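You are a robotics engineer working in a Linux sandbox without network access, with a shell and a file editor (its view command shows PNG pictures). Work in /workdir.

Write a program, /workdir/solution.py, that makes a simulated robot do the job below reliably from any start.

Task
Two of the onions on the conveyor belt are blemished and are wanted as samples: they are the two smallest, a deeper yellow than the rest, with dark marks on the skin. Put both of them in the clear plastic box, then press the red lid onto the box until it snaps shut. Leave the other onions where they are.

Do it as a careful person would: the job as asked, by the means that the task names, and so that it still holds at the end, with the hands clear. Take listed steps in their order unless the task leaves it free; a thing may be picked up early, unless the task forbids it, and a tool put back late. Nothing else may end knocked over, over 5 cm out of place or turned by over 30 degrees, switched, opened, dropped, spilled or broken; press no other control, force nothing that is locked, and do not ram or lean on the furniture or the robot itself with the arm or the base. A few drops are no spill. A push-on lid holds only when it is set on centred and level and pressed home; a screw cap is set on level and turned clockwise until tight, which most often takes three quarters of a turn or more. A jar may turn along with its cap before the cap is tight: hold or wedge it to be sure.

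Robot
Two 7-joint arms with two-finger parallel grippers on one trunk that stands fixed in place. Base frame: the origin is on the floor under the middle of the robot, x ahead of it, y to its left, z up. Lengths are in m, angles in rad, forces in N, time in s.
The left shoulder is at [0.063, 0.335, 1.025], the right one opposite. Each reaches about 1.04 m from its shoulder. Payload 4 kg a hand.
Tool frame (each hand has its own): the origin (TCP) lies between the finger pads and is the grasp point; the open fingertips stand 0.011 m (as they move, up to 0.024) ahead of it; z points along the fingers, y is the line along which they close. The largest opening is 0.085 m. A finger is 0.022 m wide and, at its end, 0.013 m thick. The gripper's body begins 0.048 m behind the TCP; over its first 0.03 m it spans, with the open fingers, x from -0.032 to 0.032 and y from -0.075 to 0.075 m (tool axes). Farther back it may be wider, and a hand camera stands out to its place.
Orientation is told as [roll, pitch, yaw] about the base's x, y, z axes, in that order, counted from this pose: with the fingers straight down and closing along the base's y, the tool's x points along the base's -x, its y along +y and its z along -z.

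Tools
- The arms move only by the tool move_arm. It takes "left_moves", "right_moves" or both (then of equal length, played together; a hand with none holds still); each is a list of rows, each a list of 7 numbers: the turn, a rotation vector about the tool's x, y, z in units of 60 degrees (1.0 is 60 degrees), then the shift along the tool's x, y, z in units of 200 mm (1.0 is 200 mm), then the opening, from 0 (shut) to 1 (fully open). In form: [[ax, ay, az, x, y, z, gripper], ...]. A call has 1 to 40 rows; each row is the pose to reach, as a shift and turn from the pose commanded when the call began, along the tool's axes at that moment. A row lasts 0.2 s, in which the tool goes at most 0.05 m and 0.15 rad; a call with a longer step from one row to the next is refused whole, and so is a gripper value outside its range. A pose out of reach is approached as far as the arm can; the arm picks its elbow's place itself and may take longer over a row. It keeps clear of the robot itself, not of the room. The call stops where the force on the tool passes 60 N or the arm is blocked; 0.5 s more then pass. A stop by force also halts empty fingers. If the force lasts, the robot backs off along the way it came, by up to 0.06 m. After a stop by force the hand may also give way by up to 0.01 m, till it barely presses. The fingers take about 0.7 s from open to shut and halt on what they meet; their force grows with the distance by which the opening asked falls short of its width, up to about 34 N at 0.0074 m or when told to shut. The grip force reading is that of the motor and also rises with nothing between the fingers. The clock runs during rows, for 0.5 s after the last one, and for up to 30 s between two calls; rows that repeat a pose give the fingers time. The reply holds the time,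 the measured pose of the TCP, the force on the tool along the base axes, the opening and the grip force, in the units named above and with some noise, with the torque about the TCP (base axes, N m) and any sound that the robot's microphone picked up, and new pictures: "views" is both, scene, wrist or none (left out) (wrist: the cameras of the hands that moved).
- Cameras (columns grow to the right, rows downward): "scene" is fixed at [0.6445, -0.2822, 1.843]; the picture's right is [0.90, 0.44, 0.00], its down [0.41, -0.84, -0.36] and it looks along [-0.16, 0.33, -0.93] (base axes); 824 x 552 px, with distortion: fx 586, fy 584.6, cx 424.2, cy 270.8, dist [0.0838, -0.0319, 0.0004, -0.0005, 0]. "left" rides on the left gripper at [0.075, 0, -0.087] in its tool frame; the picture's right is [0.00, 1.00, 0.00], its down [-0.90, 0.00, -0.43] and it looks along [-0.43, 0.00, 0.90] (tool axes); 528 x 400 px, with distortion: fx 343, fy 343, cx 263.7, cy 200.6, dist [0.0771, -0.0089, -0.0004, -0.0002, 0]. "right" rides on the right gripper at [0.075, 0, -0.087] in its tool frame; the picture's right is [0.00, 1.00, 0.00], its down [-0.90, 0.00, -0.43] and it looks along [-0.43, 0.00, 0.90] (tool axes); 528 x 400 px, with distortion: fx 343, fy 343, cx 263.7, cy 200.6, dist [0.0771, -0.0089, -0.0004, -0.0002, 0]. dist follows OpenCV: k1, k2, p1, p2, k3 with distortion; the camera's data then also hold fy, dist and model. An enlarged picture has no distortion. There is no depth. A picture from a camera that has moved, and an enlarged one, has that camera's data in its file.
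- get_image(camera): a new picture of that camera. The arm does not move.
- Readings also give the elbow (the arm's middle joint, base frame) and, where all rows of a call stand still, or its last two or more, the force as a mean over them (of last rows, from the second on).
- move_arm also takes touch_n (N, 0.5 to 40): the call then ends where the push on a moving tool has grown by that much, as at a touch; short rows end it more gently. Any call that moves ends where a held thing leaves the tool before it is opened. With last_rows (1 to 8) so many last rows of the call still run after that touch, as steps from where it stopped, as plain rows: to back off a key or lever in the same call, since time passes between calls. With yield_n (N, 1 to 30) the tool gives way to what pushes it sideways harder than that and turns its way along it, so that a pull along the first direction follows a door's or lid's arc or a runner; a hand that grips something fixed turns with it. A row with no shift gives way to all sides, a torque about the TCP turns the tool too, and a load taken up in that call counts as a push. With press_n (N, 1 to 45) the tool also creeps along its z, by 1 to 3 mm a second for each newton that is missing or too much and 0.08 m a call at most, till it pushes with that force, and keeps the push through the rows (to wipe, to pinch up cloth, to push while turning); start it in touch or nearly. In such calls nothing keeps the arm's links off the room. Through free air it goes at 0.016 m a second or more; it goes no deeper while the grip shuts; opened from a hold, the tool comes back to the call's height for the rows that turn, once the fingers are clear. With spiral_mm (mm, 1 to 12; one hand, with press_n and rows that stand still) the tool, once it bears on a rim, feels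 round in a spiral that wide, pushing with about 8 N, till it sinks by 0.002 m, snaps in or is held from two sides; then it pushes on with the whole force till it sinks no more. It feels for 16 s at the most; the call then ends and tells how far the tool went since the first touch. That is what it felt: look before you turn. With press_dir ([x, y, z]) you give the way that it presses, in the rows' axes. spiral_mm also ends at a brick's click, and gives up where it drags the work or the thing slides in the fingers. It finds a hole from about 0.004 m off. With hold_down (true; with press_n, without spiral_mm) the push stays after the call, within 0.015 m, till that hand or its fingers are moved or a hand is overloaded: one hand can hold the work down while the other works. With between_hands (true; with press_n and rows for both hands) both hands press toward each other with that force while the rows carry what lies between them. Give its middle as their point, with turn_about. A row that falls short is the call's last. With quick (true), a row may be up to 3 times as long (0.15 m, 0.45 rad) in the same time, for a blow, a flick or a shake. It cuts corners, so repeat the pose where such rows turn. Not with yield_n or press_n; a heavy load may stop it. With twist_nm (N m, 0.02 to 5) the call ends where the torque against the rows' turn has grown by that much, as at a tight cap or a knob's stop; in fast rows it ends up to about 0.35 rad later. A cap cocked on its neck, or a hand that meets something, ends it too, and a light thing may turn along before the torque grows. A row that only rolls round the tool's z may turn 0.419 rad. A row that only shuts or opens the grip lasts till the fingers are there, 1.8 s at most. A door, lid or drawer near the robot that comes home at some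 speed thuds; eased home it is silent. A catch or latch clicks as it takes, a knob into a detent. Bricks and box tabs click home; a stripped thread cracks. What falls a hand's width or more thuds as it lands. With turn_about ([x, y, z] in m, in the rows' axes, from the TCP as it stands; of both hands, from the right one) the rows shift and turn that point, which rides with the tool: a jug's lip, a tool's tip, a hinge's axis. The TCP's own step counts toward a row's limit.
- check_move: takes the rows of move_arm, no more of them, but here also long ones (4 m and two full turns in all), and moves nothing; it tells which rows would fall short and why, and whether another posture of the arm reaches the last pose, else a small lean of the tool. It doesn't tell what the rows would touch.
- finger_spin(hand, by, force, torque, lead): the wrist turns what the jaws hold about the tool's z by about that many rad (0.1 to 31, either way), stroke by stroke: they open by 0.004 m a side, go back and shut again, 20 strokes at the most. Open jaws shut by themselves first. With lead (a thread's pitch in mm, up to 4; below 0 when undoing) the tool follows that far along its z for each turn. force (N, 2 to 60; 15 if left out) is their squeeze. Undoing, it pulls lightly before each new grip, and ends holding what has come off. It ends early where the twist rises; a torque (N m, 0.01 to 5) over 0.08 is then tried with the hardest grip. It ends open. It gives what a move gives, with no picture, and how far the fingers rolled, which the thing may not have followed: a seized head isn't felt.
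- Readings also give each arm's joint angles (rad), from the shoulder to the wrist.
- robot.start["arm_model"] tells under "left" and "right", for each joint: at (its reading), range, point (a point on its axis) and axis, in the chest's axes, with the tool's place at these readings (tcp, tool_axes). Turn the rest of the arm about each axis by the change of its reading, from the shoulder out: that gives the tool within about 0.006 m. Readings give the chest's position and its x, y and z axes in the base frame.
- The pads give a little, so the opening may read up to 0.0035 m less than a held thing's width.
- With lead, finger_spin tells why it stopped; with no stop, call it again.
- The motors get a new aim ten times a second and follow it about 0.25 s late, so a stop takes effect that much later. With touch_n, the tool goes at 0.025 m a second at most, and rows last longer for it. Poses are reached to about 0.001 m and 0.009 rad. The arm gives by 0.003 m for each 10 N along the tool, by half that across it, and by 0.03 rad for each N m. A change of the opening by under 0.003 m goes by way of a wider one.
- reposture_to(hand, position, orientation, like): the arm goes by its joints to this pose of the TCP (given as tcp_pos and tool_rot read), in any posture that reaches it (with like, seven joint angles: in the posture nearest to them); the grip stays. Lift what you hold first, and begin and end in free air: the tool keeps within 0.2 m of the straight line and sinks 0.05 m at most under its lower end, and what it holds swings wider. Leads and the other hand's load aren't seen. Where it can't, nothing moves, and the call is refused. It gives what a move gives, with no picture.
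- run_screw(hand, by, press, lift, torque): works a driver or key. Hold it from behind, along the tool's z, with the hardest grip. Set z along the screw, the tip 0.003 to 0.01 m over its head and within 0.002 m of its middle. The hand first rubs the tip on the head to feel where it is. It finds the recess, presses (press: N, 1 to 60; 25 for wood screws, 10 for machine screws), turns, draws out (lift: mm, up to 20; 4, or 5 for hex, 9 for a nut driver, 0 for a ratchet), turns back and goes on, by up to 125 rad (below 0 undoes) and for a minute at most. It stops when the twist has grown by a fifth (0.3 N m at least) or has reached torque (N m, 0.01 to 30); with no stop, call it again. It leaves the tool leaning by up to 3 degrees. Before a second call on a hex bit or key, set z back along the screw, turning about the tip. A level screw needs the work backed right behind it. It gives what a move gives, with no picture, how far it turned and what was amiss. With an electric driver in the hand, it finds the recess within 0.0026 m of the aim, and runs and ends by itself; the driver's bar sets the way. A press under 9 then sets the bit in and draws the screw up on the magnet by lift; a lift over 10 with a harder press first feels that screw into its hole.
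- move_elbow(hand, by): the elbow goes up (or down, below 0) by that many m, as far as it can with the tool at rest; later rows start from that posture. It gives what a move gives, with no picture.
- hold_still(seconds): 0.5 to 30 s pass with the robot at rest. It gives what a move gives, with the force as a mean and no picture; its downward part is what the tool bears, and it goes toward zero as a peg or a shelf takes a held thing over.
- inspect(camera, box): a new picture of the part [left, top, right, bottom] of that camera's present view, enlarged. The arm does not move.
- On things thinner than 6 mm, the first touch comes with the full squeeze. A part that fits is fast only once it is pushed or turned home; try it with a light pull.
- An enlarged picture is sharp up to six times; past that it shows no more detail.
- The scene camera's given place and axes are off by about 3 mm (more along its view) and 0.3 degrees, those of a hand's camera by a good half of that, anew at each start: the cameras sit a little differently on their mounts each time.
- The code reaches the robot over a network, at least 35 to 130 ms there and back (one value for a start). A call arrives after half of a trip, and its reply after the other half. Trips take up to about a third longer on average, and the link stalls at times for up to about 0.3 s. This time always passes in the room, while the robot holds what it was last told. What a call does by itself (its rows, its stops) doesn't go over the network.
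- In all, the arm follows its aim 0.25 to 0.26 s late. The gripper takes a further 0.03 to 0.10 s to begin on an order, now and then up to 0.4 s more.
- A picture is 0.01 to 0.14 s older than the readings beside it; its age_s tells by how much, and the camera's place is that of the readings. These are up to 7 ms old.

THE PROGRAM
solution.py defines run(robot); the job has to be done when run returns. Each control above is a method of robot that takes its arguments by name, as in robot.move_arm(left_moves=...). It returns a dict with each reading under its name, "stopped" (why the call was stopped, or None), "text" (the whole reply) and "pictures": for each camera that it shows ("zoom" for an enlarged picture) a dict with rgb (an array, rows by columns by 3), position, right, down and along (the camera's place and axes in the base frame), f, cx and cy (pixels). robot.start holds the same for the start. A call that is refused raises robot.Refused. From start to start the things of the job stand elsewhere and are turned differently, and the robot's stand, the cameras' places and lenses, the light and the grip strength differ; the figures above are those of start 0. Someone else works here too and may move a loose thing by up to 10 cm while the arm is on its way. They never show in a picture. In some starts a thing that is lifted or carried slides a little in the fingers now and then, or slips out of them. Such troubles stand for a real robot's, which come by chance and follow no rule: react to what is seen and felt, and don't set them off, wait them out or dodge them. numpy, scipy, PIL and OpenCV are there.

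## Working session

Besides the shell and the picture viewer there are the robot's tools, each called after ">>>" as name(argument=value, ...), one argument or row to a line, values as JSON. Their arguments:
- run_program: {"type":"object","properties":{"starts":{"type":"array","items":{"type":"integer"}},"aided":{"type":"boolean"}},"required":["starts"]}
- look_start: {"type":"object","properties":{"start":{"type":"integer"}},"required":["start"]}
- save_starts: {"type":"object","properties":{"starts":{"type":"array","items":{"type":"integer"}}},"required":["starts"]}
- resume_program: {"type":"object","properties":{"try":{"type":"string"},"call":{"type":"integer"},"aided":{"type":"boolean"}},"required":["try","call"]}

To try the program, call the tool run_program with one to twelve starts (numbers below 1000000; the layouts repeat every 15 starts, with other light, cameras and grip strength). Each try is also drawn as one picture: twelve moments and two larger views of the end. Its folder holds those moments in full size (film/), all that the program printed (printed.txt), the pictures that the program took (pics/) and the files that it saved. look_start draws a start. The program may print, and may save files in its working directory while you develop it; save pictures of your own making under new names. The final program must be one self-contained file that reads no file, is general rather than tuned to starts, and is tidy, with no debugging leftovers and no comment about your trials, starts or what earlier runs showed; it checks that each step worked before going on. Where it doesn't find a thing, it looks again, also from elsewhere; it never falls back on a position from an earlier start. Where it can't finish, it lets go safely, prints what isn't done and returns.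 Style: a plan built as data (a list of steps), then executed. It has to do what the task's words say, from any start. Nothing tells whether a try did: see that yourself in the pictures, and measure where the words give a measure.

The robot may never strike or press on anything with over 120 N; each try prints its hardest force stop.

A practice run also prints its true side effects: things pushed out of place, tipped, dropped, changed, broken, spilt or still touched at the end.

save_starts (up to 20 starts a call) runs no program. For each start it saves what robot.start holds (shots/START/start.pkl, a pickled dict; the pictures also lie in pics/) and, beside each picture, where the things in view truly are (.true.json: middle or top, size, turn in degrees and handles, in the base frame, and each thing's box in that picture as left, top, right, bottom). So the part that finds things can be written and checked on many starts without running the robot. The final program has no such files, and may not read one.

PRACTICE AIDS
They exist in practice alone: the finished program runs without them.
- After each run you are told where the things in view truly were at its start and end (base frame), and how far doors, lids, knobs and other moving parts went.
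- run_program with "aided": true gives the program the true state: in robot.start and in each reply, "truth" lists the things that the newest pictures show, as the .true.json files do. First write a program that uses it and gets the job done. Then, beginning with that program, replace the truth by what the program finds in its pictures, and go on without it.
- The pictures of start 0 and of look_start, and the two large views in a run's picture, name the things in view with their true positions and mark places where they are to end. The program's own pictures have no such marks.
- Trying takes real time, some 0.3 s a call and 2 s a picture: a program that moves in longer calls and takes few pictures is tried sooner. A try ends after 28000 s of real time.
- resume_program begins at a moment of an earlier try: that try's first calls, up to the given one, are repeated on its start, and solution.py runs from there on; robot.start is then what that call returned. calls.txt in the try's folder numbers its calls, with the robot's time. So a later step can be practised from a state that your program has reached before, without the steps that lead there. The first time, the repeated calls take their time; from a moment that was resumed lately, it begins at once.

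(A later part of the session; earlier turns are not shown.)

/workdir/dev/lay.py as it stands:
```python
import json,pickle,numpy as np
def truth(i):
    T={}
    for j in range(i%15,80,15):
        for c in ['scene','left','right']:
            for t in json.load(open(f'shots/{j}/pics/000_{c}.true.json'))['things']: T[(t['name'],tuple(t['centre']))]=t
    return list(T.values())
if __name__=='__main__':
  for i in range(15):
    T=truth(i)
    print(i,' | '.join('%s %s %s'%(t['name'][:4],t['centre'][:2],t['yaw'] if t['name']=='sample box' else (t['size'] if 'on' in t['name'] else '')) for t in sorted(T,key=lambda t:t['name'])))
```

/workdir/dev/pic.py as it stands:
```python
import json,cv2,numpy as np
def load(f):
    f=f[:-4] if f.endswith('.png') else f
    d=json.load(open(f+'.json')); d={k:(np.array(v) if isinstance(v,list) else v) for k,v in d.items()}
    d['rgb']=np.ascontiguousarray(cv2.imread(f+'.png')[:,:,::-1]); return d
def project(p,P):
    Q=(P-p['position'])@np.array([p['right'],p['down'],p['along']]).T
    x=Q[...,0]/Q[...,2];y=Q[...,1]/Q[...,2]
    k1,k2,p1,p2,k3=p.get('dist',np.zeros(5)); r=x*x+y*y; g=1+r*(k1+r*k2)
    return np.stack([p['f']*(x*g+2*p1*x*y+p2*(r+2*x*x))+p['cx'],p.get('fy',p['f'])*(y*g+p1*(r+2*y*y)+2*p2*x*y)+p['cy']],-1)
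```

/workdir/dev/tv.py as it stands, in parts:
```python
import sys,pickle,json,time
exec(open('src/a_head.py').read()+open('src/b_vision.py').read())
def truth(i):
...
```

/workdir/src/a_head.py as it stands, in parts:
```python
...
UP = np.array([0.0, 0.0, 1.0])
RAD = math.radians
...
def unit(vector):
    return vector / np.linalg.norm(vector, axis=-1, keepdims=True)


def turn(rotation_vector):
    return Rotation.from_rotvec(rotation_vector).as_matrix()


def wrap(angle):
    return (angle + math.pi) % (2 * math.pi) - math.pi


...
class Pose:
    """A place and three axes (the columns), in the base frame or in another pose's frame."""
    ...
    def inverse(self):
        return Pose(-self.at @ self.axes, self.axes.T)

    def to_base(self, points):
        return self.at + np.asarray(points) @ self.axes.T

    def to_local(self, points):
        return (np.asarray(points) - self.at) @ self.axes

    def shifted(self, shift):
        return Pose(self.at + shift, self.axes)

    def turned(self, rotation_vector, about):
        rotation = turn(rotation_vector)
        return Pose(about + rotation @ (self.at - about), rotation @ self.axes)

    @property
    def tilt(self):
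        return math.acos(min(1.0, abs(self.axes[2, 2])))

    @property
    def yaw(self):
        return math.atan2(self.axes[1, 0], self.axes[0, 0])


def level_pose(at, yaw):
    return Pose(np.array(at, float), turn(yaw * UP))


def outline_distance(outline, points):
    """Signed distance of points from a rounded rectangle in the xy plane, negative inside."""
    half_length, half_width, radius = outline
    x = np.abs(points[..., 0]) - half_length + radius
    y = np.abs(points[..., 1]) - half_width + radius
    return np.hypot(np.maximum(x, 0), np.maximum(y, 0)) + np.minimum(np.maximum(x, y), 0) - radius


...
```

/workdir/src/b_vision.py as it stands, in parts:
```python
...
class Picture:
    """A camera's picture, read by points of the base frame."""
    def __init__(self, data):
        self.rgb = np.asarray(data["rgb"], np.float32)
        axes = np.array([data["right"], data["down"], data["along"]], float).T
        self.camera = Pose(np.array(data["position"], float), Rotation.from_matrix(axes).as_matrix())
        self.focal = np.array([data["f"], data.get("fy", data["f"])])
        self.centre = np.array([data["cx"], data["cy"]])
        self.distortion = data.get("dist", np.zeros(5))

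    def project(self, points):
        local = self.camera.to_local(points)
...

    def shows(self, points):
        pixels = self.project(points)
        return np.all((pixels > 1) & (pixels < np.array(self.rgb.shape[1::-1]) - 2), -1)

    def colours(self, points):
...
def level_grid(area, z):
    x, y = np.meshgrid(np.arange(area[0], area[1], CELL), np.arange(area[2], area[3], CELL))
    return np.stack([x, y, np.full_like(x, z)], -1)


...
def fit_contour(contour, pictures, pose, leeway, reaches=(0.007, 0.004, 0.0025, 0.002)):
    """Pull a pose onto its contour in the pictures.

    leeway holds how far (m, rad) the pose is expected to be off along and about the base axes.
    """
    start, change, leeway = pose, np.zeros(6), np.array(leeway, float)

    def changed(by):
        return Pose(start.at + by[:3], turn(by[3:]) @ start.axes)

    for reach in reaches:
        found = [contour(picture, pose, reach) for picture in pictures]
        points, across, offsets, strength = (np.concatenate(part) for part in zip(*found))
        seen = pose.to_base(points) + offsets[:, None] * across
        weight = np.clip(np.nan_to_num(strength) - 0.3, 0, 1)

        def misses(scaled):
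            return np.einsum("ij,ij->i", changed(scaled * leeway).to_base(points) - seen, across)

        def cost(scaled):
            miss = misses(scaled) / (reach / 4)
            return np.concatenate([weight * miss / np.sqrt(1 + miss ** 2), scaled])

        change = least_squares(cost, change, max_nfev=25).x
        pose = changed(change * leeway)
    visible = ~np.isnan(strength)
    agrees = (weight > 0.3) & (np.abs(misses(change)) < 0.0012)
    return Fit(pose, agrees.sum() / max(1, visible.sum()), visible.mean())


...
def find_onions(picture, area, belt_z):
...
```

View /workdir/dev/a.png

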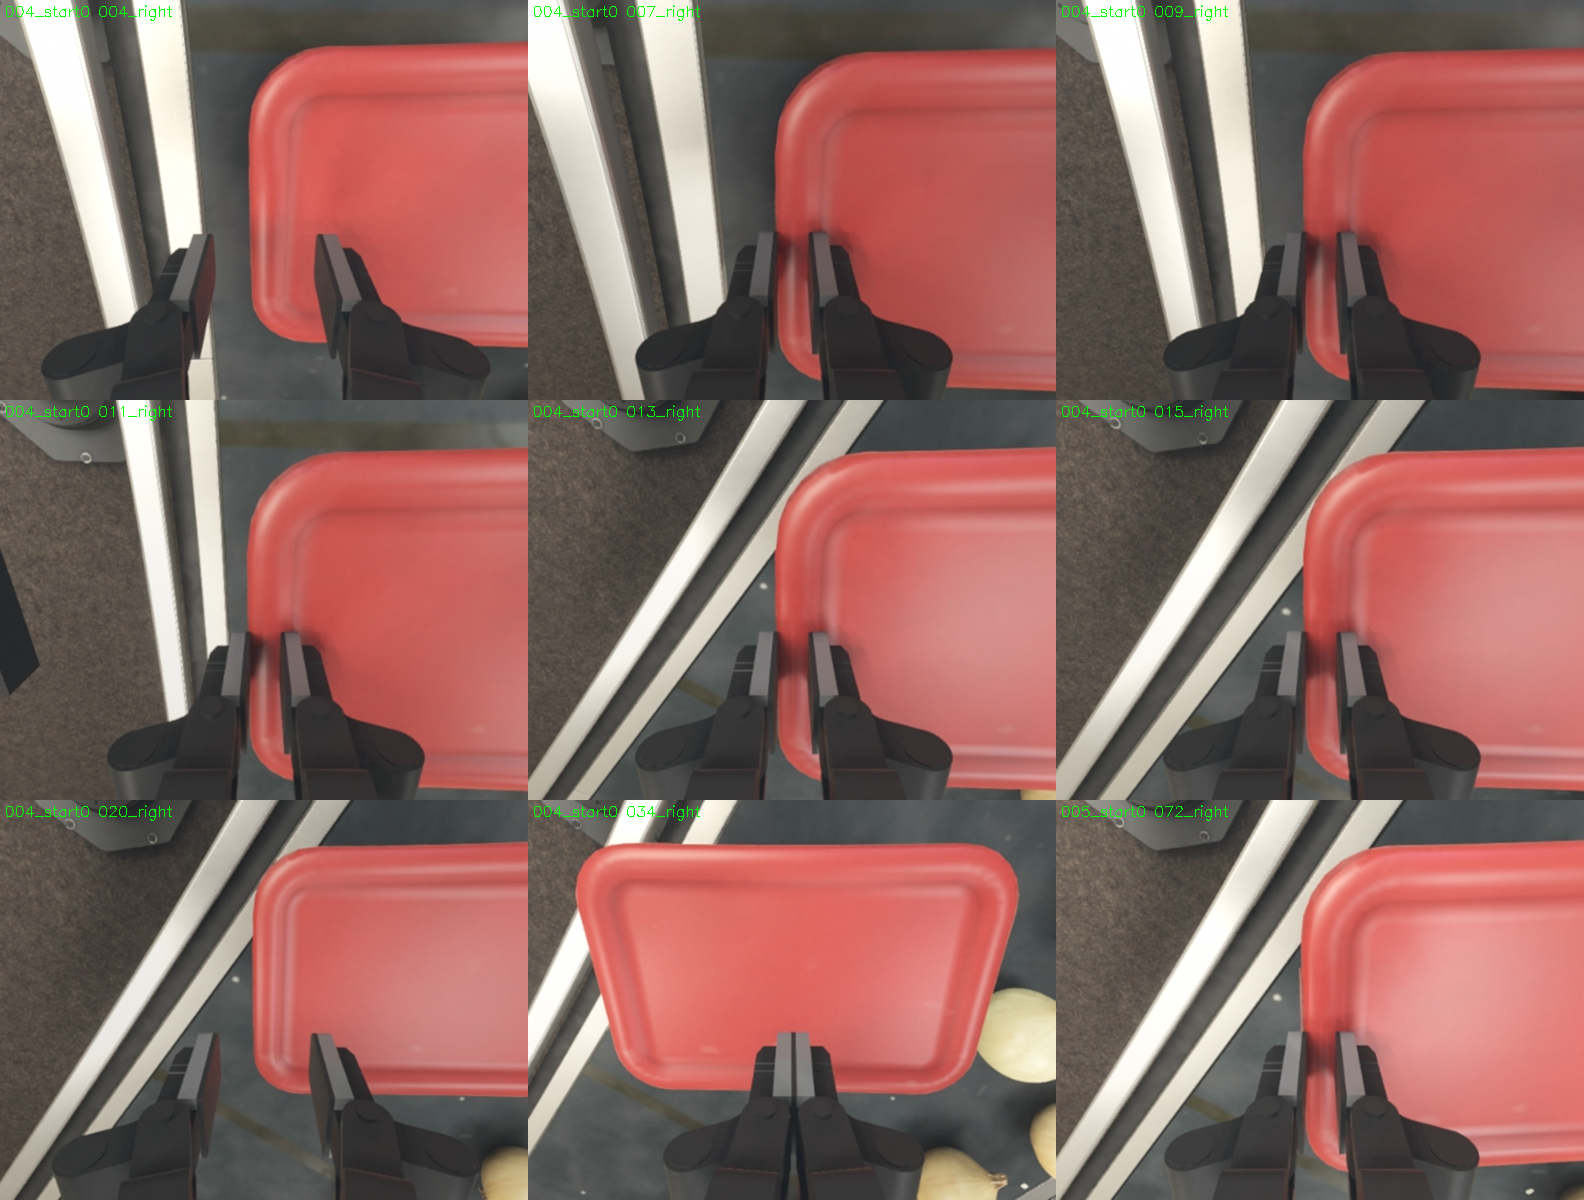

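```bash
cd /workdir && python3 - <<'E'
s=open('src/b_vision.py').read()
s=s.replace('''        self.distortion = data.get("dist", np.zeros(5))
''','''        self.distortion = data.get("dist", np.zeros(5))
        self.hidden = np.pad(np.zeros(np.array(self.rgb.shape[:2]) - 4, np.uint8), 2, constant_values=1)
''')
s=s.replace('''    def shows(self, points):
        pixels = self.project(points)
        return np.all((pixels > 1) & (pixels < np.array(self.rgb.shape[1::-1]) - 2), -1)
''','''    def hide(self, points):
        """Mark what lies behind a convex body, given by its points, as not shown."""
        hull = cv2.convexHull(self.project(points).astype(np.int32))
        cv2.fillConvexPoly(self.hidden, hull, 1)
        cv2.polylines(self.hidden, [hull], True, 1, 7)

    def shows(self, points):
        pixels = np.clip(self.project(points), 0, np.array(self.hidden.shape[::-1]) - 1).astype(int)
        return self.hidden[pixels[..., 1], pixels[..., 0]] == 0
''')
s=s.replace('''    leeway holds how far (m, rad) the pose is expected to be off along and about the base axes.
''','''    leeway holds how far (m, rad) the pose is expected to be off along and about its own axes.
''')
s=s.replace('''        return Pose(start.at + by[:3], turn(by[3:]) @ start.axes)
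''','''        return start * Pose(by[:3], turn(by[3:]))
''')
open('src/b_vision.py','w').write(s)
E
cat > src/c_arm.py <<'E'
# ---------------------------------------------------------------- the hand's shape

FULL_OPENING = 0.085
FINGERS_DOWN = np.diag([-1.0, 1.0, -1.0])


def tool_axes(yaw, swing=(0.0, 0.0, 0.0)):
    """Fingers down and turned by yaw, then swung about a level rotation vector."""
    return turn(swing) @ turn(yaw * UP) @ FINGERS_DOWN


def lean_toward(heading, angle):
    """The swing that points the fingers toward a heading."""
    return angle * np.array([math.sin(heading), -math.cos(heading), 0.0])


def fingertip(width):
    """How far the fingertips stand ahead of the TCP; they move on an arc."""
    return math.sqrt(0.0575 ** 2 - (width / 2 - 0.0055) ** 2) - 0.033


def both_sides(blocks):
    return blocks + [(x, (-y[1], -y[0]), z) for x, y, z in blocks]


def finger_blocks(width):
    """The fingers as blocks, each a span along the tool's x, y and z."""
    half, tip = width / 2, fingertip(width)
    return both_sides([((-0.011, 0.011), (half, half + 0.014), (tip - 0.038, tip)),
                       ((-0.013, 0.013), (half, half + 0.022), (tip - 0.065, tip - 0.036)),
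                       ((-0.013, 0.013), (half, half + 0.033), (tip - 0.065, tip - 0.042))])


BODY_BLOCKS = both_sides([((-0.010, 0.010), (0.045, 0.076), (-0.093, -0.033))]) + [
    ((-0.032, 0.032), (-0.045, 0.045), (-0.082, -0.048)),
    ((-0.055, 0.032), (-0.045, 0.045), (-0.120, -0.082)),
    ((0.060, 0.100), (-0.015, 0.015), (-0.120, -0.082)),
    ((-0.055, 0.080), (-0.046, 0.046), (-0.170, -0.120)),
    ((-0.045, 0.045), (-0.045, 0.045), (-0.310, -0.170))]


def block_edges(block, spacing=0.007):
    """Points along the twelve edges of a block."""
    ticks = [np.linspace(low, high, 1 + math.ceil((high - low) / spacing)) for low, high in block]
    return np.array([point for k in range(3)
                     for point in itertools.product(*block[:k], ticks[k], *block[k + 1:])])


def hand_points(*widths):
    blocks = BODY_BLOCKS + [block for width in widths for block in finger_blocks(width)]
    return np.concatenate([block_edges(block) for block in blocks])


def ball_points(radius):
    return radius * unit(np.array([p for p in itertools.product(range(-3, 4), repeat=3) if max(map(abs, p)) == 3]))


# ---------------------------------------------------------------- moving the arms

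class Setback(Exception):
    """A step went wrong in a way that another look and another try may mend."""


class Link:
    """The robot's controls, with the latest readings and whether the lid has been heard to snap."""

    def __init__(self, robot):
        self.robot = robot
        self.readings = dict(robot.start)
        self.heard_snap = False

    def call(self, control, **arguments):
        try:
            reply = getattr(self.robot, control)(**arguments)
        except self.robot.Refused as refusal:
            raise Setback(f"{control} was refused: {refusal}") from refusal
        self.readings.update(reply)
        sounds = [line for line in reply["text"].splitlines() if line.startswith("heard")]
        self.heard_snap |= any("snap" in line for line in sounds)
        dbg_reply(control, arguments, reply)  #dbg
        return reply

    def picture(self, camera):
        return Picture(self.call("get_image", camera=camera)["pictures"][camera])


class Arm:
    WRIST_BEHIND_TCP = 0.3095
    WRIST_REACH = 0.722
    MAX_SPIN = RAD(140)
    ROW_SHIFT, ROW_TURN, ROWS_PER_CALL = 0.04, 0.12, 21

    def __init__(self, link, side):
        self.link, self.side = link, side
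        self.outward = 1 if side == "left" else -1
        start = link.readings
        chest = Pose(np.array(start["chest position"]), np.array(start["chest axes"]).T)
        self.shoulder = chest.to_base(start["arm_model"][side]["point"][1])
        self.grip = self.width

    def reading(self, name):
        return self.link.readings[f"{self.side}_{name}"]

    @property
    def pose(self):
        axes = Rotation.from_euler("xyz", self.reading("tool_rot")).as_matrix() @ FINGERS_DOWN
        return Pose(np.array(self.reading("tcp_pos")), axes)

    @property
    def width(self):
        return min(FULL_OPENING, max(0.0, self.reading("opening")))

    def heading(self, point):
        return math.atan2(point[1] - self.shoulder[1], point[0] - self.shoulder[0])

    def wrist(self, pose):
        return pose.at - self.WRIST_BEHIND_TCP * pose.axes[:, 2]

    def split(self, pose):
        """A pose's yaw, swing and spin; the spin is zero with the camera facing away from the shoulder."""
        fingers = pose.axes[:, 2]
        swing = lean_toward(math.atan2(fingers[1], fingers[0]), math.acos(np.clip(-fingers[2], -1, 1)))
        neutral = self.heading(self.wrist(pose)) + math.pi
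        spin = wrap(Pose(pose.at, turn(-swing) @ pose.axes @ FINGERS_DOWN).yaw - neutral)
        return neutral + spin, swing, spin

    def stretch(self, pose):
        return np.linalg.norm(self.wrist(pose) - self.shoulder)

    def reaches(self, *poses):
        return all(self.stretch(pose) <= self.WRIST_REACH and abs(self.split(pose)[2]) <= self.MAX_SPIN
                   for pose in poses)

    def raised(self, pose, z):
        """The pose lifted to at least a height, and drawn toward the shoulder if that is too far."""
        pose = pose.shifted(UP * max(0.0, z - pose.at[2]))
        offset = self.wrist(pose) - self.shoulder
        allowed = math.sqrt(max(0.0, self.WRIST_REACH ** 2 - offset[2] ** 2))
        return pose.shifted(offset * (1, 1, 0) * min(0.0, allowed / math.hypot(*offset[:2]) - 1))

    def aimed_at(self, point, standoff):
        """A pose from which the hand's camera looks down on a point as steeply as it can."""
        heading = self.heading(point)
        for lean in range(17, 70, 4):
            axes = tool_axes(heading + math.pi, lean_toward(heading, RAD(lean)))
            pose = Pose(point - standoff * axes[:, 2], axes)
            if self.reaches(pose):
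                break
        return self.raised(pose, 0.0)

    def path(self, targets, row_shift):
        """Evenly spaced poses through the targets, turning the way that keeps the wrist in its range."""
        at, (yaw, swing, spin) = self.pose.at, self.split(self.pose)
        if abs(spin) > RAD(150) and spin * self.outward * self.reading("joint angles")[6] > 0:
            yaw -= math.copysign(2 * math.pi, spin)
        poses = []
        for target in targets:
            end_yaw, end_swing, _ = self.split(target)
            angle = math.hypot(end_yaw - yaw, np.linalg.norm(end_swing - swing))
            count = math.ceil(max(np.linalg.norm(target.at - at) / row_shift, angle / self.ROW_TURN, 0.1))
            for share in np.arange(1, count + 1) / count:
                axes = tool_axes(yaw + share * (end_yaw - yaw), swing + share * (end_swing - swing))
                poses.append(Pose(at + share * (target.at - at), axes))
            at, yaw, swing = target.at, end_yaw, end_swing
        return poses

    def play(self, poses, **options):
        """Run poses as rows; returns why the arm stopped early, if it did."""
        for first in range(0, len(poses), self.ROWS_PER_CALL):
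            origin, chunk = self.pose.inverse(), poses[first:first + self.ROWS_PER_CALL]
            rows = [[*(Rotation.from_matrix(step.axes).as_rotvec() / RAD(60)).tolist(), *(step.at / 0.2).tolist(),
                     float(self.grip / FULL_OPENING)] for step in (origin * pose for pose in chunk + chunk[-1:])]
            stopped = self.link.call("move_arm", **{f"{self.side}_moves": rows}, **options)["stopped"]
            if stopped:
                return stopped
        return None

    def move(self, *targets, row_shift=ROW_SHIFT):
        stopped = self.play(self.path(targets, row_shift))
        if stopped:
            raise Setback(f"the {self.side} arm {stopped}")
        shift, angle = self.pose.gap(targets[-1])
        if shift > 0.02 or angle > 0.08:
            raise Setback(f"the {self.side} arm fell short")

    def settle(self, target):
        """Take out what error is left after a longer move."""
        for _ in range(2):
            shift, angle = self.pose.gap(target)
            if shift > 0.0007 or angle > 0.007:
                self.move(target)

    def feel(self, target, force, row_shift=0.004):
        """Go slowly toward a target; returns whether something was touched on the way."""
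        return bool(self.play(self.path([target], row_shift), touch_n=force))

    def set_grip(self, width):
        self.grip = min(FULL_OPENING, width)
        self.play([self.pose] * 2)

    def picture(self):
        picture = self.link.picture(self.side)
        for block in finger_blocks(self.width):
            picture.hide(self.pose.to_base(block_edges(block)))
        return picture


E
python3 - <<'E'
s=open('/workdir/src/a_head.py').read()
s=s.replace('''    @property
    def tilt(self):''','''    def gap(self, other):
        """The distance and the angle to another pose."""
        return np.linalg.norm(other.at - self.at), Rotation.from_matrix(self.axes.T @ other.axes).magnitude()

    @property
    def tilt(self):''')
open('/workdir/src/a_head.py','w').write(s)
E
tail -c 300 src/a_head.py | cat -A | tail -4
cat > dev/mask.py <<'E'
import sys; sys.path.insert(0,'dev')
from pic import load
exec(''.join(open(f'src/{n}.py').read() for n in('a_head','b_vision','c_arm')))
ims=[]
for f,w in(('runs/004_start0/pics/004_right',0.0377),('runs/004_start0/pics/009_right',0.0119),('runs/004_start0/pics/034_right',0),('runs/002_start0/pics/003_right',0.085)):
    p=Picture(load(f))
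    C=Pose(np.array([0.075,0,-0.087]),np.array([[0,1,0],[-0.9032,0,-0.4292],[-0.4292,0,0.9032]]).T)
    T=p.camera*C.inverse()
    for b in finger_blocks(w): p.hide(T.to_base(block_edges(b)))
    im=p.rgb.copy(); im[...,1]+=p.hidden*70; ims.append(np.clip(im,0,255).astype(np.uint8)[...,::-1])
cv2.imwrite('dev/a.png',np.vstack([np.hstack(ims[:2]),np.hstack(ims[2:])]))
print(len(hand_points(0.085)))
E
python3 dev/mask.py
```

```text
            points.append(hub + share * side + radius * normals[-1])$
    return np.array(points), np.array(normals)$
$
$
1256
```

View /workdir/dev/a.png

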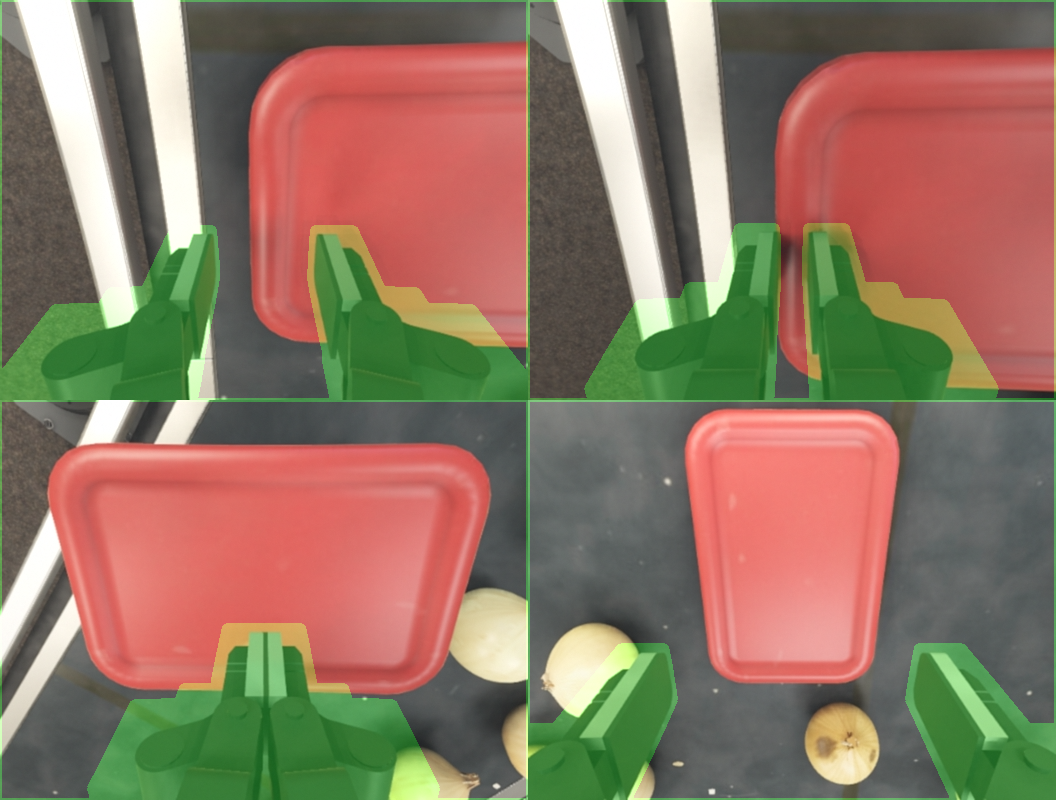

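```bash
cd /workdir && python3 - <<'E'
s=open('src/c_arm.py').read()
s=s.replace('''((-0.013, 0.013), (half, half + 0.022), (tip - 0.065, tip - 0.036)),
                       ((-0.013, 0.013), (half, half + 0.033), (tip - 0.065, tip - 0.042))])''','''((-0.012, 0.012), (half, half + 0.022), (tip - 0.055, tip - 0.037)),
                       ((-0.012, 0.012), (half, half + 0.033), (tip - 0.055, tip - 0.043))])''')
open('src/c_arm.py','w').write(s)
E
cat > src/d_plan.py <<'E'
# ---------------------------------------------------------------- choosing poses

CARRY_HEIGHT = BOX_HEIGHT + 0.06
ONION_HOVER = 0.065
RELEASE_GAP = 0.009
PINCH_OPENING = 0.038
PINCH_HOVER = 0.03
HOOK_TILT = RAD(12)


@dataclass
class Scene:
    """What is known of the things on the belt."""
    belt_z: float
    box: Pose
    lid: Pose
    onions: list

    def in_box(self, onion):
        return outline_distance(BOX_OUTLINE, self.box.to_local(onion.at)) < 0

    @property
    def boxed(self):
        return [onion for onion in self.onions if self.in_box(onion)]

    @property
    def loose(self):
        return [onion for onion in self.onions if not self.in_box(onion)]

    @property
    def carry_z(self):
        return self.belt_z + CARRY_HEIGHT


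class Relief:
    """The top surface of the belt and all that stands on it, grown sideways and upward by a margin."""

    def __init__(self, scene, margin, without=None):
        grid = level_grid(WORK_AREA, scene.belt_z)
        rim = scene.belt_z + BOX_HEIGHT + margin
        inner = -BOX_LIP - margin
        self.top = np.interp(outline_distance(BOX_OUTLINE, scene.box.to_local(grid)),
                             [inner - BOX_TAPER, inner, margin, margin + CELL],
                             [scene.belt_z + BOX_FLOOR, rim, rim, scene.belt_z + min(margin, 0.008)])
        for onion in scene.onions:
            if onion is not without:
                bulge = (onion.radius + margin) ** 2 - np.sum((grid - onion.at)[..., :2] ** 2, -1)
                self.cover(bulge > 0, onion.at[2] + np.sqrt(np.abs(bulge)))
        if scene.lid is not without:
            normal = scene.lid.axes[:, 2]
            face = grid + UP * ((scene.lid.at - grid) @ normal / normal[2])[..., None]
            self.cover(outline_distance(LID_OUTLINE, scene.lid.to_local(face)) < margin, face[..., 2] + margin)

    def cover(self, where, heights):
        self.top = np.where(where, np.maximum(self.top, heights), self.top)

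    def rise_needed(self, points):
        """How far a body, given by its points, has to be lifted to lie on or above the surface."""
        rows = np.clip(np.rint((points[..., 1] - WORK_AREA[2]) / CELL).astype(int), 0, self.top.shape[0] - 1)
        columns = np.clip(np.rint((points[..., 0] - WORK_AREA[0]) / CELL).astype(int), 0, self.top.shape[1] - 1)
        return np.max(self.top[rows, columns] - points[..., 2], -1)


@dataclass
class Choice:
    cost: float
    pose: Pose


def cheapest(choices):
    return min(choices, key=lambda choice: choice.cost, default=Choice(math.inf, None))


def crowding(reliefs, points):
    """Zero where a body has room on all sides; it grows steeply as the room runs out."""
    return sum(weight for weight, relief in reliefs if relief.rise_needed(points) > 0)


def graded_reliefs(scene, without):
    return [(weight, Relief(scene, margin, without))
            for margin, weight in ((0.02, 0.3), (0.014, 0.5), (0.009, 1), (0.005, 2), (0.002, 4), (0, 20))]


def choose_grasp(arm, scene, onion):
    """The tool's pose round an onion: jaws level, as upright and as far from other things as it can be."""
    reliefs, points = graded_reliefs(scene, onion), hand_points(FULL_OPENING, 2 * onion.radius)
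    choices = []
    for spin, lean in itertools.product(np.radians(range(-130, 131, 10)), np.radians(range(-40, 76, 5))):
        facing = arm.heading(onion.at) + spin
        pose = Pose(onion.at, tool_axes(facing + math.pi, lean_toward(facing, lean)))
        if arm.reaches(pose, pose.shifted(UP * ONION_HOVER)):
            cost = crowding(reliefs, pose.to_base(points)) + lean ** 2 + 0.3 * abs(lean) + 0.15 * spin ** 2
            choices.append(Choice(cost, pose))
    return cheapest(choices)


def choose_release(arm, scene, radius):
    """The tool's pose for letting an onion go: as low in the box as the hand fits, leaving room for two."""
    relief = Relief(scene, 0.004)
    hand = hand_points(2 * radius, 2 * radius + RELEASE_GAP)
    body = np.concatenate([hand[hand[:, 2] > -0.125], ball_points(radius)])
    spots = np.array([(x, y, BOX_FLOOR + radius - BOX_HEIGHT)
                      for x in np.arange(-0.05, 0.051, 0.005) for y in (-0.012, 0, 0.012)])
    places = scene.box.to_base(spots)
    if scene.boxed:
        overlap = [radius + other.radius - np.linalg.norm(places - other.at, axis=1) for other in scene.boxed]
        spot_costs = 2 * np.maximum(0, np.max(overlap, 0) + 0.002)
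    else:
        spot_costs = 1.5 * np.maximum(0, 0.035 - np.abs(spots[:, 0]))
    choices = []
    for yaw, roll, pitch in itertools.product(np.radians((0, 70, 90, 110, 180, 250, 270, 290)),
                                              np.radians(range(-30, 31, 10)), np.radians(range(-40, 41, 10))):
        axes = tool_axes(scene.box.yaw + yaw) @ turn((0, pitch, 0)) @ turn((roll, 0, 0))
        if arm.stretch(Pose(scene.box.at, axes)) > arm.WRIST_REACH + 0.06:
            continue
        drops = np.maximum(0, relief.rise_needed(places[:, None] + body @ axes.T))
        costs = drops + spot_costs + 0.02 * (roll ** 2 + pitch ** 2)
        for k in np.argsort(costs)[:8]:
            pose = Pose(places[k] + UP * drops[k], axes)
            if arm.reaches(pose, pose.shifted(UP * (scene.carry_z - pose.at[2]))):
                choices.append(Choice(100 * costs[k] + 0.1 * arm.split(pose)[2] ** 2, pose))
                break
    return cheapest(choices)


def either_way(pose):
    """A box or lid looks the same after half a turn."""
    return pose, Pose(pose.at, pose.axes @ turn(math.pi * UP))


def pinch_on_lid(camera_side, lean):
    """The tool's pose, in the lid's frame, with the fingertips astride the rim at the lid's -x end."""
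    axes = tool_axes(camera_side * math.pi / 2, (lean, 0, 0))
    tips = np.array([LID_RIM_WIDTH / 2 - LID_OUTLINE[0], 0, 0.011 * abs(math.sin(lean)) - LID_RECESS])
    return Pose(tips - fingertip(LID_RIM_WIDTH) * axes[:, 2], axes)


def lid_over_box(box, overhang, tilt, lift=0.0):
    """The lid's pose with its -x end on the box's rim, slid out along itself and raised at the far end."""
    seated = Pose(np.array([-overhang, 0, LID_OVER_BOX]), np.eye(3))
    return box * seated.turned((0, -tilt, 0), np.array([-BOX_OUTLINE[0], 0, 0])).shifted(UP * lift)


def lid_showing_box(box):
    """The lid's pose from which the holding hand's camera sees the box's near end beside it."""
    return lid_over_box(box, -0.045, HOOK_TILT, 0.022)


@dataclass
class LidChoice:
    cost: float
    arm: Arm
    lid: Pose
    pinch: Pose
    box: Pose


def choose_pinch(arms, scene):
    """Which hand takes the lid by which end, and which end of the box that goes to."""
    reliefs, points = graded_reliefs(scene, scene.lid), hand_points(PINCH_OPENING, LID_RIM_WIDTH)
    choices = []
    for arm, lid, box, camera_side, lean in itertools.product(
            arms, either_way(scene.lid), either_way(scene.box), (1, -1), np.radians(range(-40, 41, 5))):
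        pinch = pinch_on_lid(camera_side, lean)
        poses = [place * pinch for place in (lid, lid.shifted(UP * PINCH_HOVER), lid_showing_box(box),
                                             lid_over_box(box, -0.005, 0.0))]
        if arm.reaches(*poses):
            spins = [arm.split(pose)[2] for pose in poses]
            cost = (crowding(reliefs, poses[0].to_base(points)) + 8 * abs(lean) + 0.1 * np.ptp(spins) ** 2
                    + 0.05 * np.max(np.abs(spins)) ** 2 + 2 * max(map(arm.stretch, poses)))
            choices.append(LidChoice(cost, arm, lid, pinch, box))
    return cheapest(choices)


E
cat > dev/tp.py <<'E'
import sys,pickle,time; sys.path.insert(0,'dev')
from lay import truth
exec(''.join(open(f'src/{n}.py').read() for n in('a_head','b_vision','c_arm','d_plan')))
class R: pass
D=math.degrees
for i in range(15):
    r=R(); r.start=pickle.load(open(f'shots/{i}/start.pkl','rb')); L=Link(r); arms=[Arm(L,'left'),Arm(L,'right')]
    p=Picture(r.start['pictures']['scene']); T=truth(i)
    b=[t for t in T if t['name']=='sample box'][0]; l=[t for t in T if t['name']=='lid'][0]
    sc=Scene(0.85,level_pose([*b['centre'][:2],0.948],RAD(b['yaw'])),level_pose([*l['centre'][:2],0.877],0),find_onions(p,WORK_AREA,0.85))
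    B=[t['centre'] for t in T if t['name']=='blemished onion']
    print('layout',i,len(sc.onions))
    for c in B:
        o=min(sc.onions,key=lambda o:np.linalg.norm(o.at-c)); best=None
        for a in arms:
            t0=time.time(); g=choose_grasp(a,sc,o); t1=time.time(); q=choose_release(a,sc,0.0325); t2=time.time()
            s='   %-5s grasp %.2f'%(a.side,g.cost)
            if g.pose: s+=' lean %.0f spin %.0f'%(D(g.pose.tilt),D(a.split(g.pose)[2]))
            s+=' | release %.2f'%q.cost
            if q.pose:
                loc=sc.box.inverse()*q.pose
                s+=' at %s drop %.0f tilt %.0f y %s spin %.0f'%(np.round(loc.at[:2]*1000),1000*(q.pose.at[2]-0.8855),D(q.pose.tilt),np.round(loc.axes[:,1],2),D(a.split(q.pose)[2]))
            print(s,'t %.1f %.1f'%(t1-t0,t2-t1))
            if best is None or g.cost+q.cost<best[0]: best=(g.cost+q.cost,q.pose)
        o.at=np.array([*best[1].at[:2],0.8855])
    t0=time.time();c=choose_pinch(arms,sc)
    print('   lid',c.arm.side,'%.2f'%c.cost,'lean %.0f'%D(c.pinch.tilt),'yaw %.0f -> %.0f'%(D(c.lid.yaw),D(c.box.yaw)),'spin %.0f'%D(c.arm.split(c.lid*c.pinch)[2]),'t %.1f'%(time.time()-t0))
E
python3 dev/tp.py
```

```text
layout 0 5
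   left  grasp 0.07 lean 0 spin -40 | release 1.00 at [-30. -12.] drop 0 tilt 20 y [ 0.88  0.32 -0.34] spin 2 t 1.1 2.8
   right grasp 5.08 lean 55 spin -54 | release 1.12 at [-30.   0.] drop 0 tilt 20 y [-0.88  0.32  0.34] spin 62 t 0.9 3.0
   left  grasp 0.57 lean 35 spin 25 | release 2.48 at [35. 12.] drop 19 tilt 28 y [ 0.84 -0.43  0.32] spin -60 t 0.8 3.5
   right grasp 0.03 lean 5 spin 0 | release 4.02 at [35. 12.] drop 38 tilt 10 y [-0.93  0.34 -0.17] spin 69 t 1.0 3.0
   lid right 1.31 lean 0 yaw 0 -> 36 spin 76 t 1.0
layout 1 8
   left  grasp 0.16 lean 10 spin -43 | release 1.09 at [-30. -12.] drop 0 tilt 20 y [ 0.88  0.32 -0.34] spin -53 t 1.4 3.6
   right grasp 1.66 lean 45 spin -13 | release 7.64 at [50.  0.] drop 66 tilt 41 y [-0.11  0.98 -0.13] spin -39 t 1.3 0.4
   left  grasp 0.56 lean 35 spin 0 | release 2.70 at [35. 12.] drop 19 tilt 28 y [ 0.84 -0.43  0.32] spin -107 t 0.9 4.1
   right grasp 0.85 lean 45 spin 0 | release 7.64 at [50.  0.] drop 66 tilt 41 y [-0.11  0.98 -0.13] spin -39 t 1.2 0.5
   lid left 1.33 lean 0 yaw 0 -> 18 spin -56 t 1.3
layout 2 8
   left  grasp 0.08 lean 10 spin 0 | release 1.00 at [ 30. -12.] drop 0 tilt 20 y [ 0.88 -0.32  0.34] spin -3 t 1.4 3.5
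   right grasp 0.43 lean 30 spin 0 | release 5.45 at [-35.  12.] drop 44 tilt 41 y [ 0.89  0.44 -0.13] spin -3 t 1.5 1.4
   left  grasp 0.70 lean 40 spin 0 | release 2.49 at [-35.  12.] drop 19 tilt 28 y [ 0.84  0.43 -0.32] spin 59 t 1.5 4.4
   right grasp 0.56 lean 35 spin 0 | release 5.45 at [-35.  12.] drop 44 tilt 41 y [ 0.89  0.44 -0.13] spin -3 t 1.0 0.7
   lid left 1.64 lean 0 yaw 0 -> 112 spin -52 t 1.0
layout 3 7
   left  grasp 1.78 lean 60 spin 54 | release 1.09 at [-30.   0.] drop 0 tilt 20 y [-0.88  0.32  0.34] spin 52 t 1.0 3.1
   right grasp 0.86 lean 35 spin 0 | release 1.16 at [-35.   0.] drop 6 tilt 30 y [-0.87 -0.    0.5 ] spin 5 t 1.1 2.2
   left  grasp 1.41 lean 60 spin 0 | release 3.97 at [ 35. -12.] drop 32 tilt 31 y [0.9  0.42 0.15] spin -69 t 0.8 2.2
   right grasp 0.56 lean 35 spin 0 | release 3.78 at [ 35. -12.] drop 31 tilt 31 y [-0.9  -0.42 -0.15] spin 46 t 1.1 1.7
   lid left 1.66 lean 0 yaw 0 -> -37 spin -47 t 0.7
layout 4 8
   left  grasp 0.08 lean 10 spin 0 | release 1.03 at [-30. -12.] drop 0 tilt 20 y [ 0.88  0.32 -0.34] spin -31 t 1.0 1.6
   right grasp 1.86 lean 70 spin 0 | release 1.13 at [-30. -12.] drop 0 tilt 20 y [-0.94  0.    0.34] spin 64 t 0.9 1.5
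   left  grasp 1.82 lean 50 spin 0 | release 4.72 at [35. -0.] drop 43 tilt 10 y [ 0.94 -0.34  0.  ] spin -79 t 0.9 1.7
   right grasp 0.15 lean 15 spin 0 | release 4.78 at [50.  0.] drop 47 tilt 10 y [-0.  1.  0.] spin -26 t 0.9 1.5
   lid right 1.46 lean 0 yaw 0 -> 8 spin 71 t 0.8
layout 5 9
   left  grasp 0.23 lean 20 spin 0 | release 0.47 at [-35.   0.] drop 2 tilt 22 y [-0.86  0.38  0.34] spin -7 t 1.0 2.0
   right grasp 29.91 lean 75 spin 0 | release 1.19 at [ 35. -12.] drop 6 tilt 30 y [-0.87 -0.   -0.5 ] spin -29 t 0.9 1.3
   left  grasp 3.47 lean 65 spin 41 | release 3.93 at [35. 12.] drop 34 tilt 28 y [-0.84  0.43 -0.32] spin 5 t 0.9 2.1
   right grasp 0.44 lean 30 spin 12 | release 3.95 at [ 35. -12.] drop 35 tilt 28 y [-0.84 -0.43 -0.32] spin -10 t 1.1 1.4
   lid right 1.76 lean 0 yaw 0 -> 92 spin -103 t 0.9
layout 6 8
   left  grasp 0.00 lean 0 spin 0 | release 1.05 at [-30. -12.] drop 0 tilt 20 y [ 0.88  0.32 -0.34] spin -41 t 1.2 1.9
   right grasp 0.08 lean 10 spin 0 | release 1.02 at [-30.   0.] drop 0 tilt 20 y [-0.88  0.32  0.34] spin 25 t 1.1 2.5
   left  grasp 29.21 lean 60 spin 0 | release 4.48 at [50.  0.] drop 45 tilt 0 y [0. 1. 0.] spin 27 t 1.0 2.6
   right grasp 0.08 lean 10 spin 0 | release 3.17 at [35. 12.] drop 28 tilt 22 y [-0.86  0.38 -0.34] spin 35 t 1.3 2.9
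   lid right 1.31 lean 0 yaw 0 -> -14 spin 83 t 1.1
layout 7 6
   left  grasp 0.00 lean 0 spin -10 | release 1.00 at [-30.   0.] drop 0 tilt 20 y [ 0.94 -0.   -0.34] spin 4 t 1.4 3.5
   right grasp 9.28 lean 60 spin -54 | release 1.07 at [-30. -12.] drop 0 tilt 20 y [ 0.88  0.32 -0.34] spin -47 t 1.2 2.9
   left  grasp 2.73 lean 45 spin 52 | release 4.19 at [ 35. -12.] drop 35 tilt 31 y [0.9  0.42 0.15] spin 13 t 1.1 3.2
   right grasp 0.47 lean 30 spin 37 | release 4.47 at [50. -0.] drop 45 tilt 0 y [0. 1. 0.] spin 21 t 1.2 3.0
   lid left 1.46 lean 0 yaw 0 -> 63 spin -42 t 1.2
layout 8 8
   left  grasp 0.15 lean 15 spin 0 | release 0.99 at [35.  0.] drop 6 tilt 22 y [-0.86 -0.38 -0.34] spin 60 t 1.4 2.6
   right grasp 1.16 lean 45 spin -13 | release 0.88 at [35.  0.] drop 6 tilt 22 y [-0.86 -0.38 -0.34] spin -4 t 1.0 2.6
   left  grasp 2.66 lean 70 spin -14 | release 3.89 at [-35.  12.] drop 32 tilt 31 y [-0.9  -0.42  0.15] spin 45 t 0.9 2.4
   right grasp 0.32 lean 25 spin 0 | release 4.26 at [-35. -12.] drop 38 tilt 22 y [-0.91  0.39  0.16] spin -60 t 1.0 2.2
   lid right 1.64 lean 0 yaw 0 -> 95 spin -93 t 0.9
layout 9 8
   left  grasp 1.19 lean 45 spin -39 | release 1.01 at [ 30. -12.] drop 0 tilt 20 y [ 0.88 -0.32  0.34] spin -8 t 1.1 3.5
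   right grasp inf | release 1.20 at [-35.   0.] drop 6 tilt 30 y [ 0.87 -0.   -0.5 ] spin -33 t 1.1 2.2
   left  grasp 1.82 lean 50 spin 0 | release 2.52 at [-35.  12.] drop 19 tilt 28 y [ 0.84  0.43 -0.32] spin 55 t 1.3 3.4
   right grasp 0.23 lean 20 spin 0 | release 2.44 at [-35.  12.] drop 19 tilt 28 y [ 0.84  0.43 -0.32] spin -13 t 1.3 1.7
   lid left 2.34 lean 5 yaw 0 -> 96 spin -46 t 1.0
layout 10 8
   left  grasp 2.27 lean 30 spin -36 | release 1.01 at [-30.   0.] drop 0 tilt 20 y [-0.88  0.32  0.34] spin 16 t 0.9 2.4
   right grasp inf | release 3.48 at [ 35. -12.] drop 29 tilt 31 y [-0.9  -0.42 -0.15] spin 15 t 0.8 1.1
   left  grasp 0.23 lean 20 spin 0 | release 4.22 at [35. 12.] drop 35 tilt 31 y [-0.9   0.42 -0.15] spin 19 t 0.9 3.1
   right grasp 0.43 lean 30 spin 0 | release 4.28 at [ 35. -12.] drop 36 tilt 31 y [-0.9  -0.42 -0.15] spin 15 t 1.2 1.3
   lid left 1.71 lean 0 yaw 0 -> -53 spin 124 t 1.2
layout 11 8
   left  grasp 0.24 lean 20 spin 23 | release 1.01 at [30.  0.] drop 0 tilt 20 y [-0.88 -0.32 -0.34] spin 10 t 1.3 2.3
   right grasp 1.65 lean 45 spin 0 | release 4.69 at [ 30. -12.] drop 28 tilt 41 y [-0.73 -0.53 -0.43] spin -40 t 1.1 0.9
   left  grasp 2.25 lean 60 spin 41 | release 4.37 at [-35. -12.] drop 36 tilt 31 y [-0.9   0.42  0.15] spin -51 t 0.9 2.1
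   right grasp 1.21 lean 55 spin 0 | release 5.93 at [-50.  -0.] drop 54 tilt 30 y [ 0. -1.  0.] spin 28 t 0.9 0.6
   lid left 1.49 lean 0 yaw 0 -> 68 spin -53 t 0.9
layout 12 9
   left  grasp 0.23 lean 20 spin 0 | release 1.00 at [-35.   0.] drop 7 tilt 22 y [-0.86  0.38  0.34] spin -11 t 1.2 2.9
   right grasp 29.43 lean 65 spin 0 | release 1.02 at [30. -0.] drop 0 tilt 20 y [-0.88 -0.32 -0.34] spin -24 t 1.1 2.5
   left  grasp 0.45 lean 30 spin 24 | release 3.70 at [35. 12.] drop 34 tilt 22 y [-0.91  0.39 -0.16] spin -1 t 1.0 2.3
   right grasp 0.08 lean 10 spin 0 | release 3.82 at [ 35. -12.] drop 33 tilt 28 y [-0.84 -0.43 -0.32] spin -24 t 1.0 2.2
   lid right 1.50 lean 0 yaw 0 -> 77 spin -108 t 1.0
layout 13 8
   left  grasp 0.27 lean 20 spin 34 | release 0.48 at [35.  0.] drop 2 tilt 22 y [-0.86 -0.38 -0.34] spin 29 t 1.0 2.2
   right grasp 0.70 lean 40 spin 0 | release 8.69 at [-50. -12.] drop 74 tilt 44 y [-0.22 -0.94  0.26] spin 42 t 0.9 0.4
   left  grasp 0.85 lean 45 spin 0 | release 3.79 at [-35.  12.] drop 35 tilt 22 y [-0.91 -0.39  0.16] spin 16 t 1.0 2.2
   right grasp 1.00 lean 40 spin 13 | release 7.71 at [-30.  12.] drop 66 tilt 41 y [-0.89 -0.44 -0.13] spin -27 t 1.0 0.5
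   lid left 1.45 lean 0 yaw 0 -> 94 spin -56 t 0.9
layout 14 8
   left  grasp 0.34 lean 20 spin 57 | release 1.00 at [-30.   0.] drop 0 tilt 20 y [-0.88  0.32  0.34] spin -4 t 1.0 2.6
   right grasp inf | release 1.22 at [ 35. -12.] drop 7 tilt 28 y [-0.84 -0.43 -0.32] spin -7 t 0.8 1.4
   left  grasp 1.21 lean 55 spin 0 | release 4.25 at [ 35. -12.] drop 34 tilt 31 y [-0.9  -0.42 -0.15] spin 61 t 0.9 2.7
   right grasp 0.70 lean 40 spin 0 | release 4.14 at [ 35. -12.] drop 34 tilt 31 y [-0.9  -0.42 -0.15] spin -14 t 1.1 1.6
   lid left 1.60 lean 0 yaw 0 -> 101 spin -52 t 1.0
```

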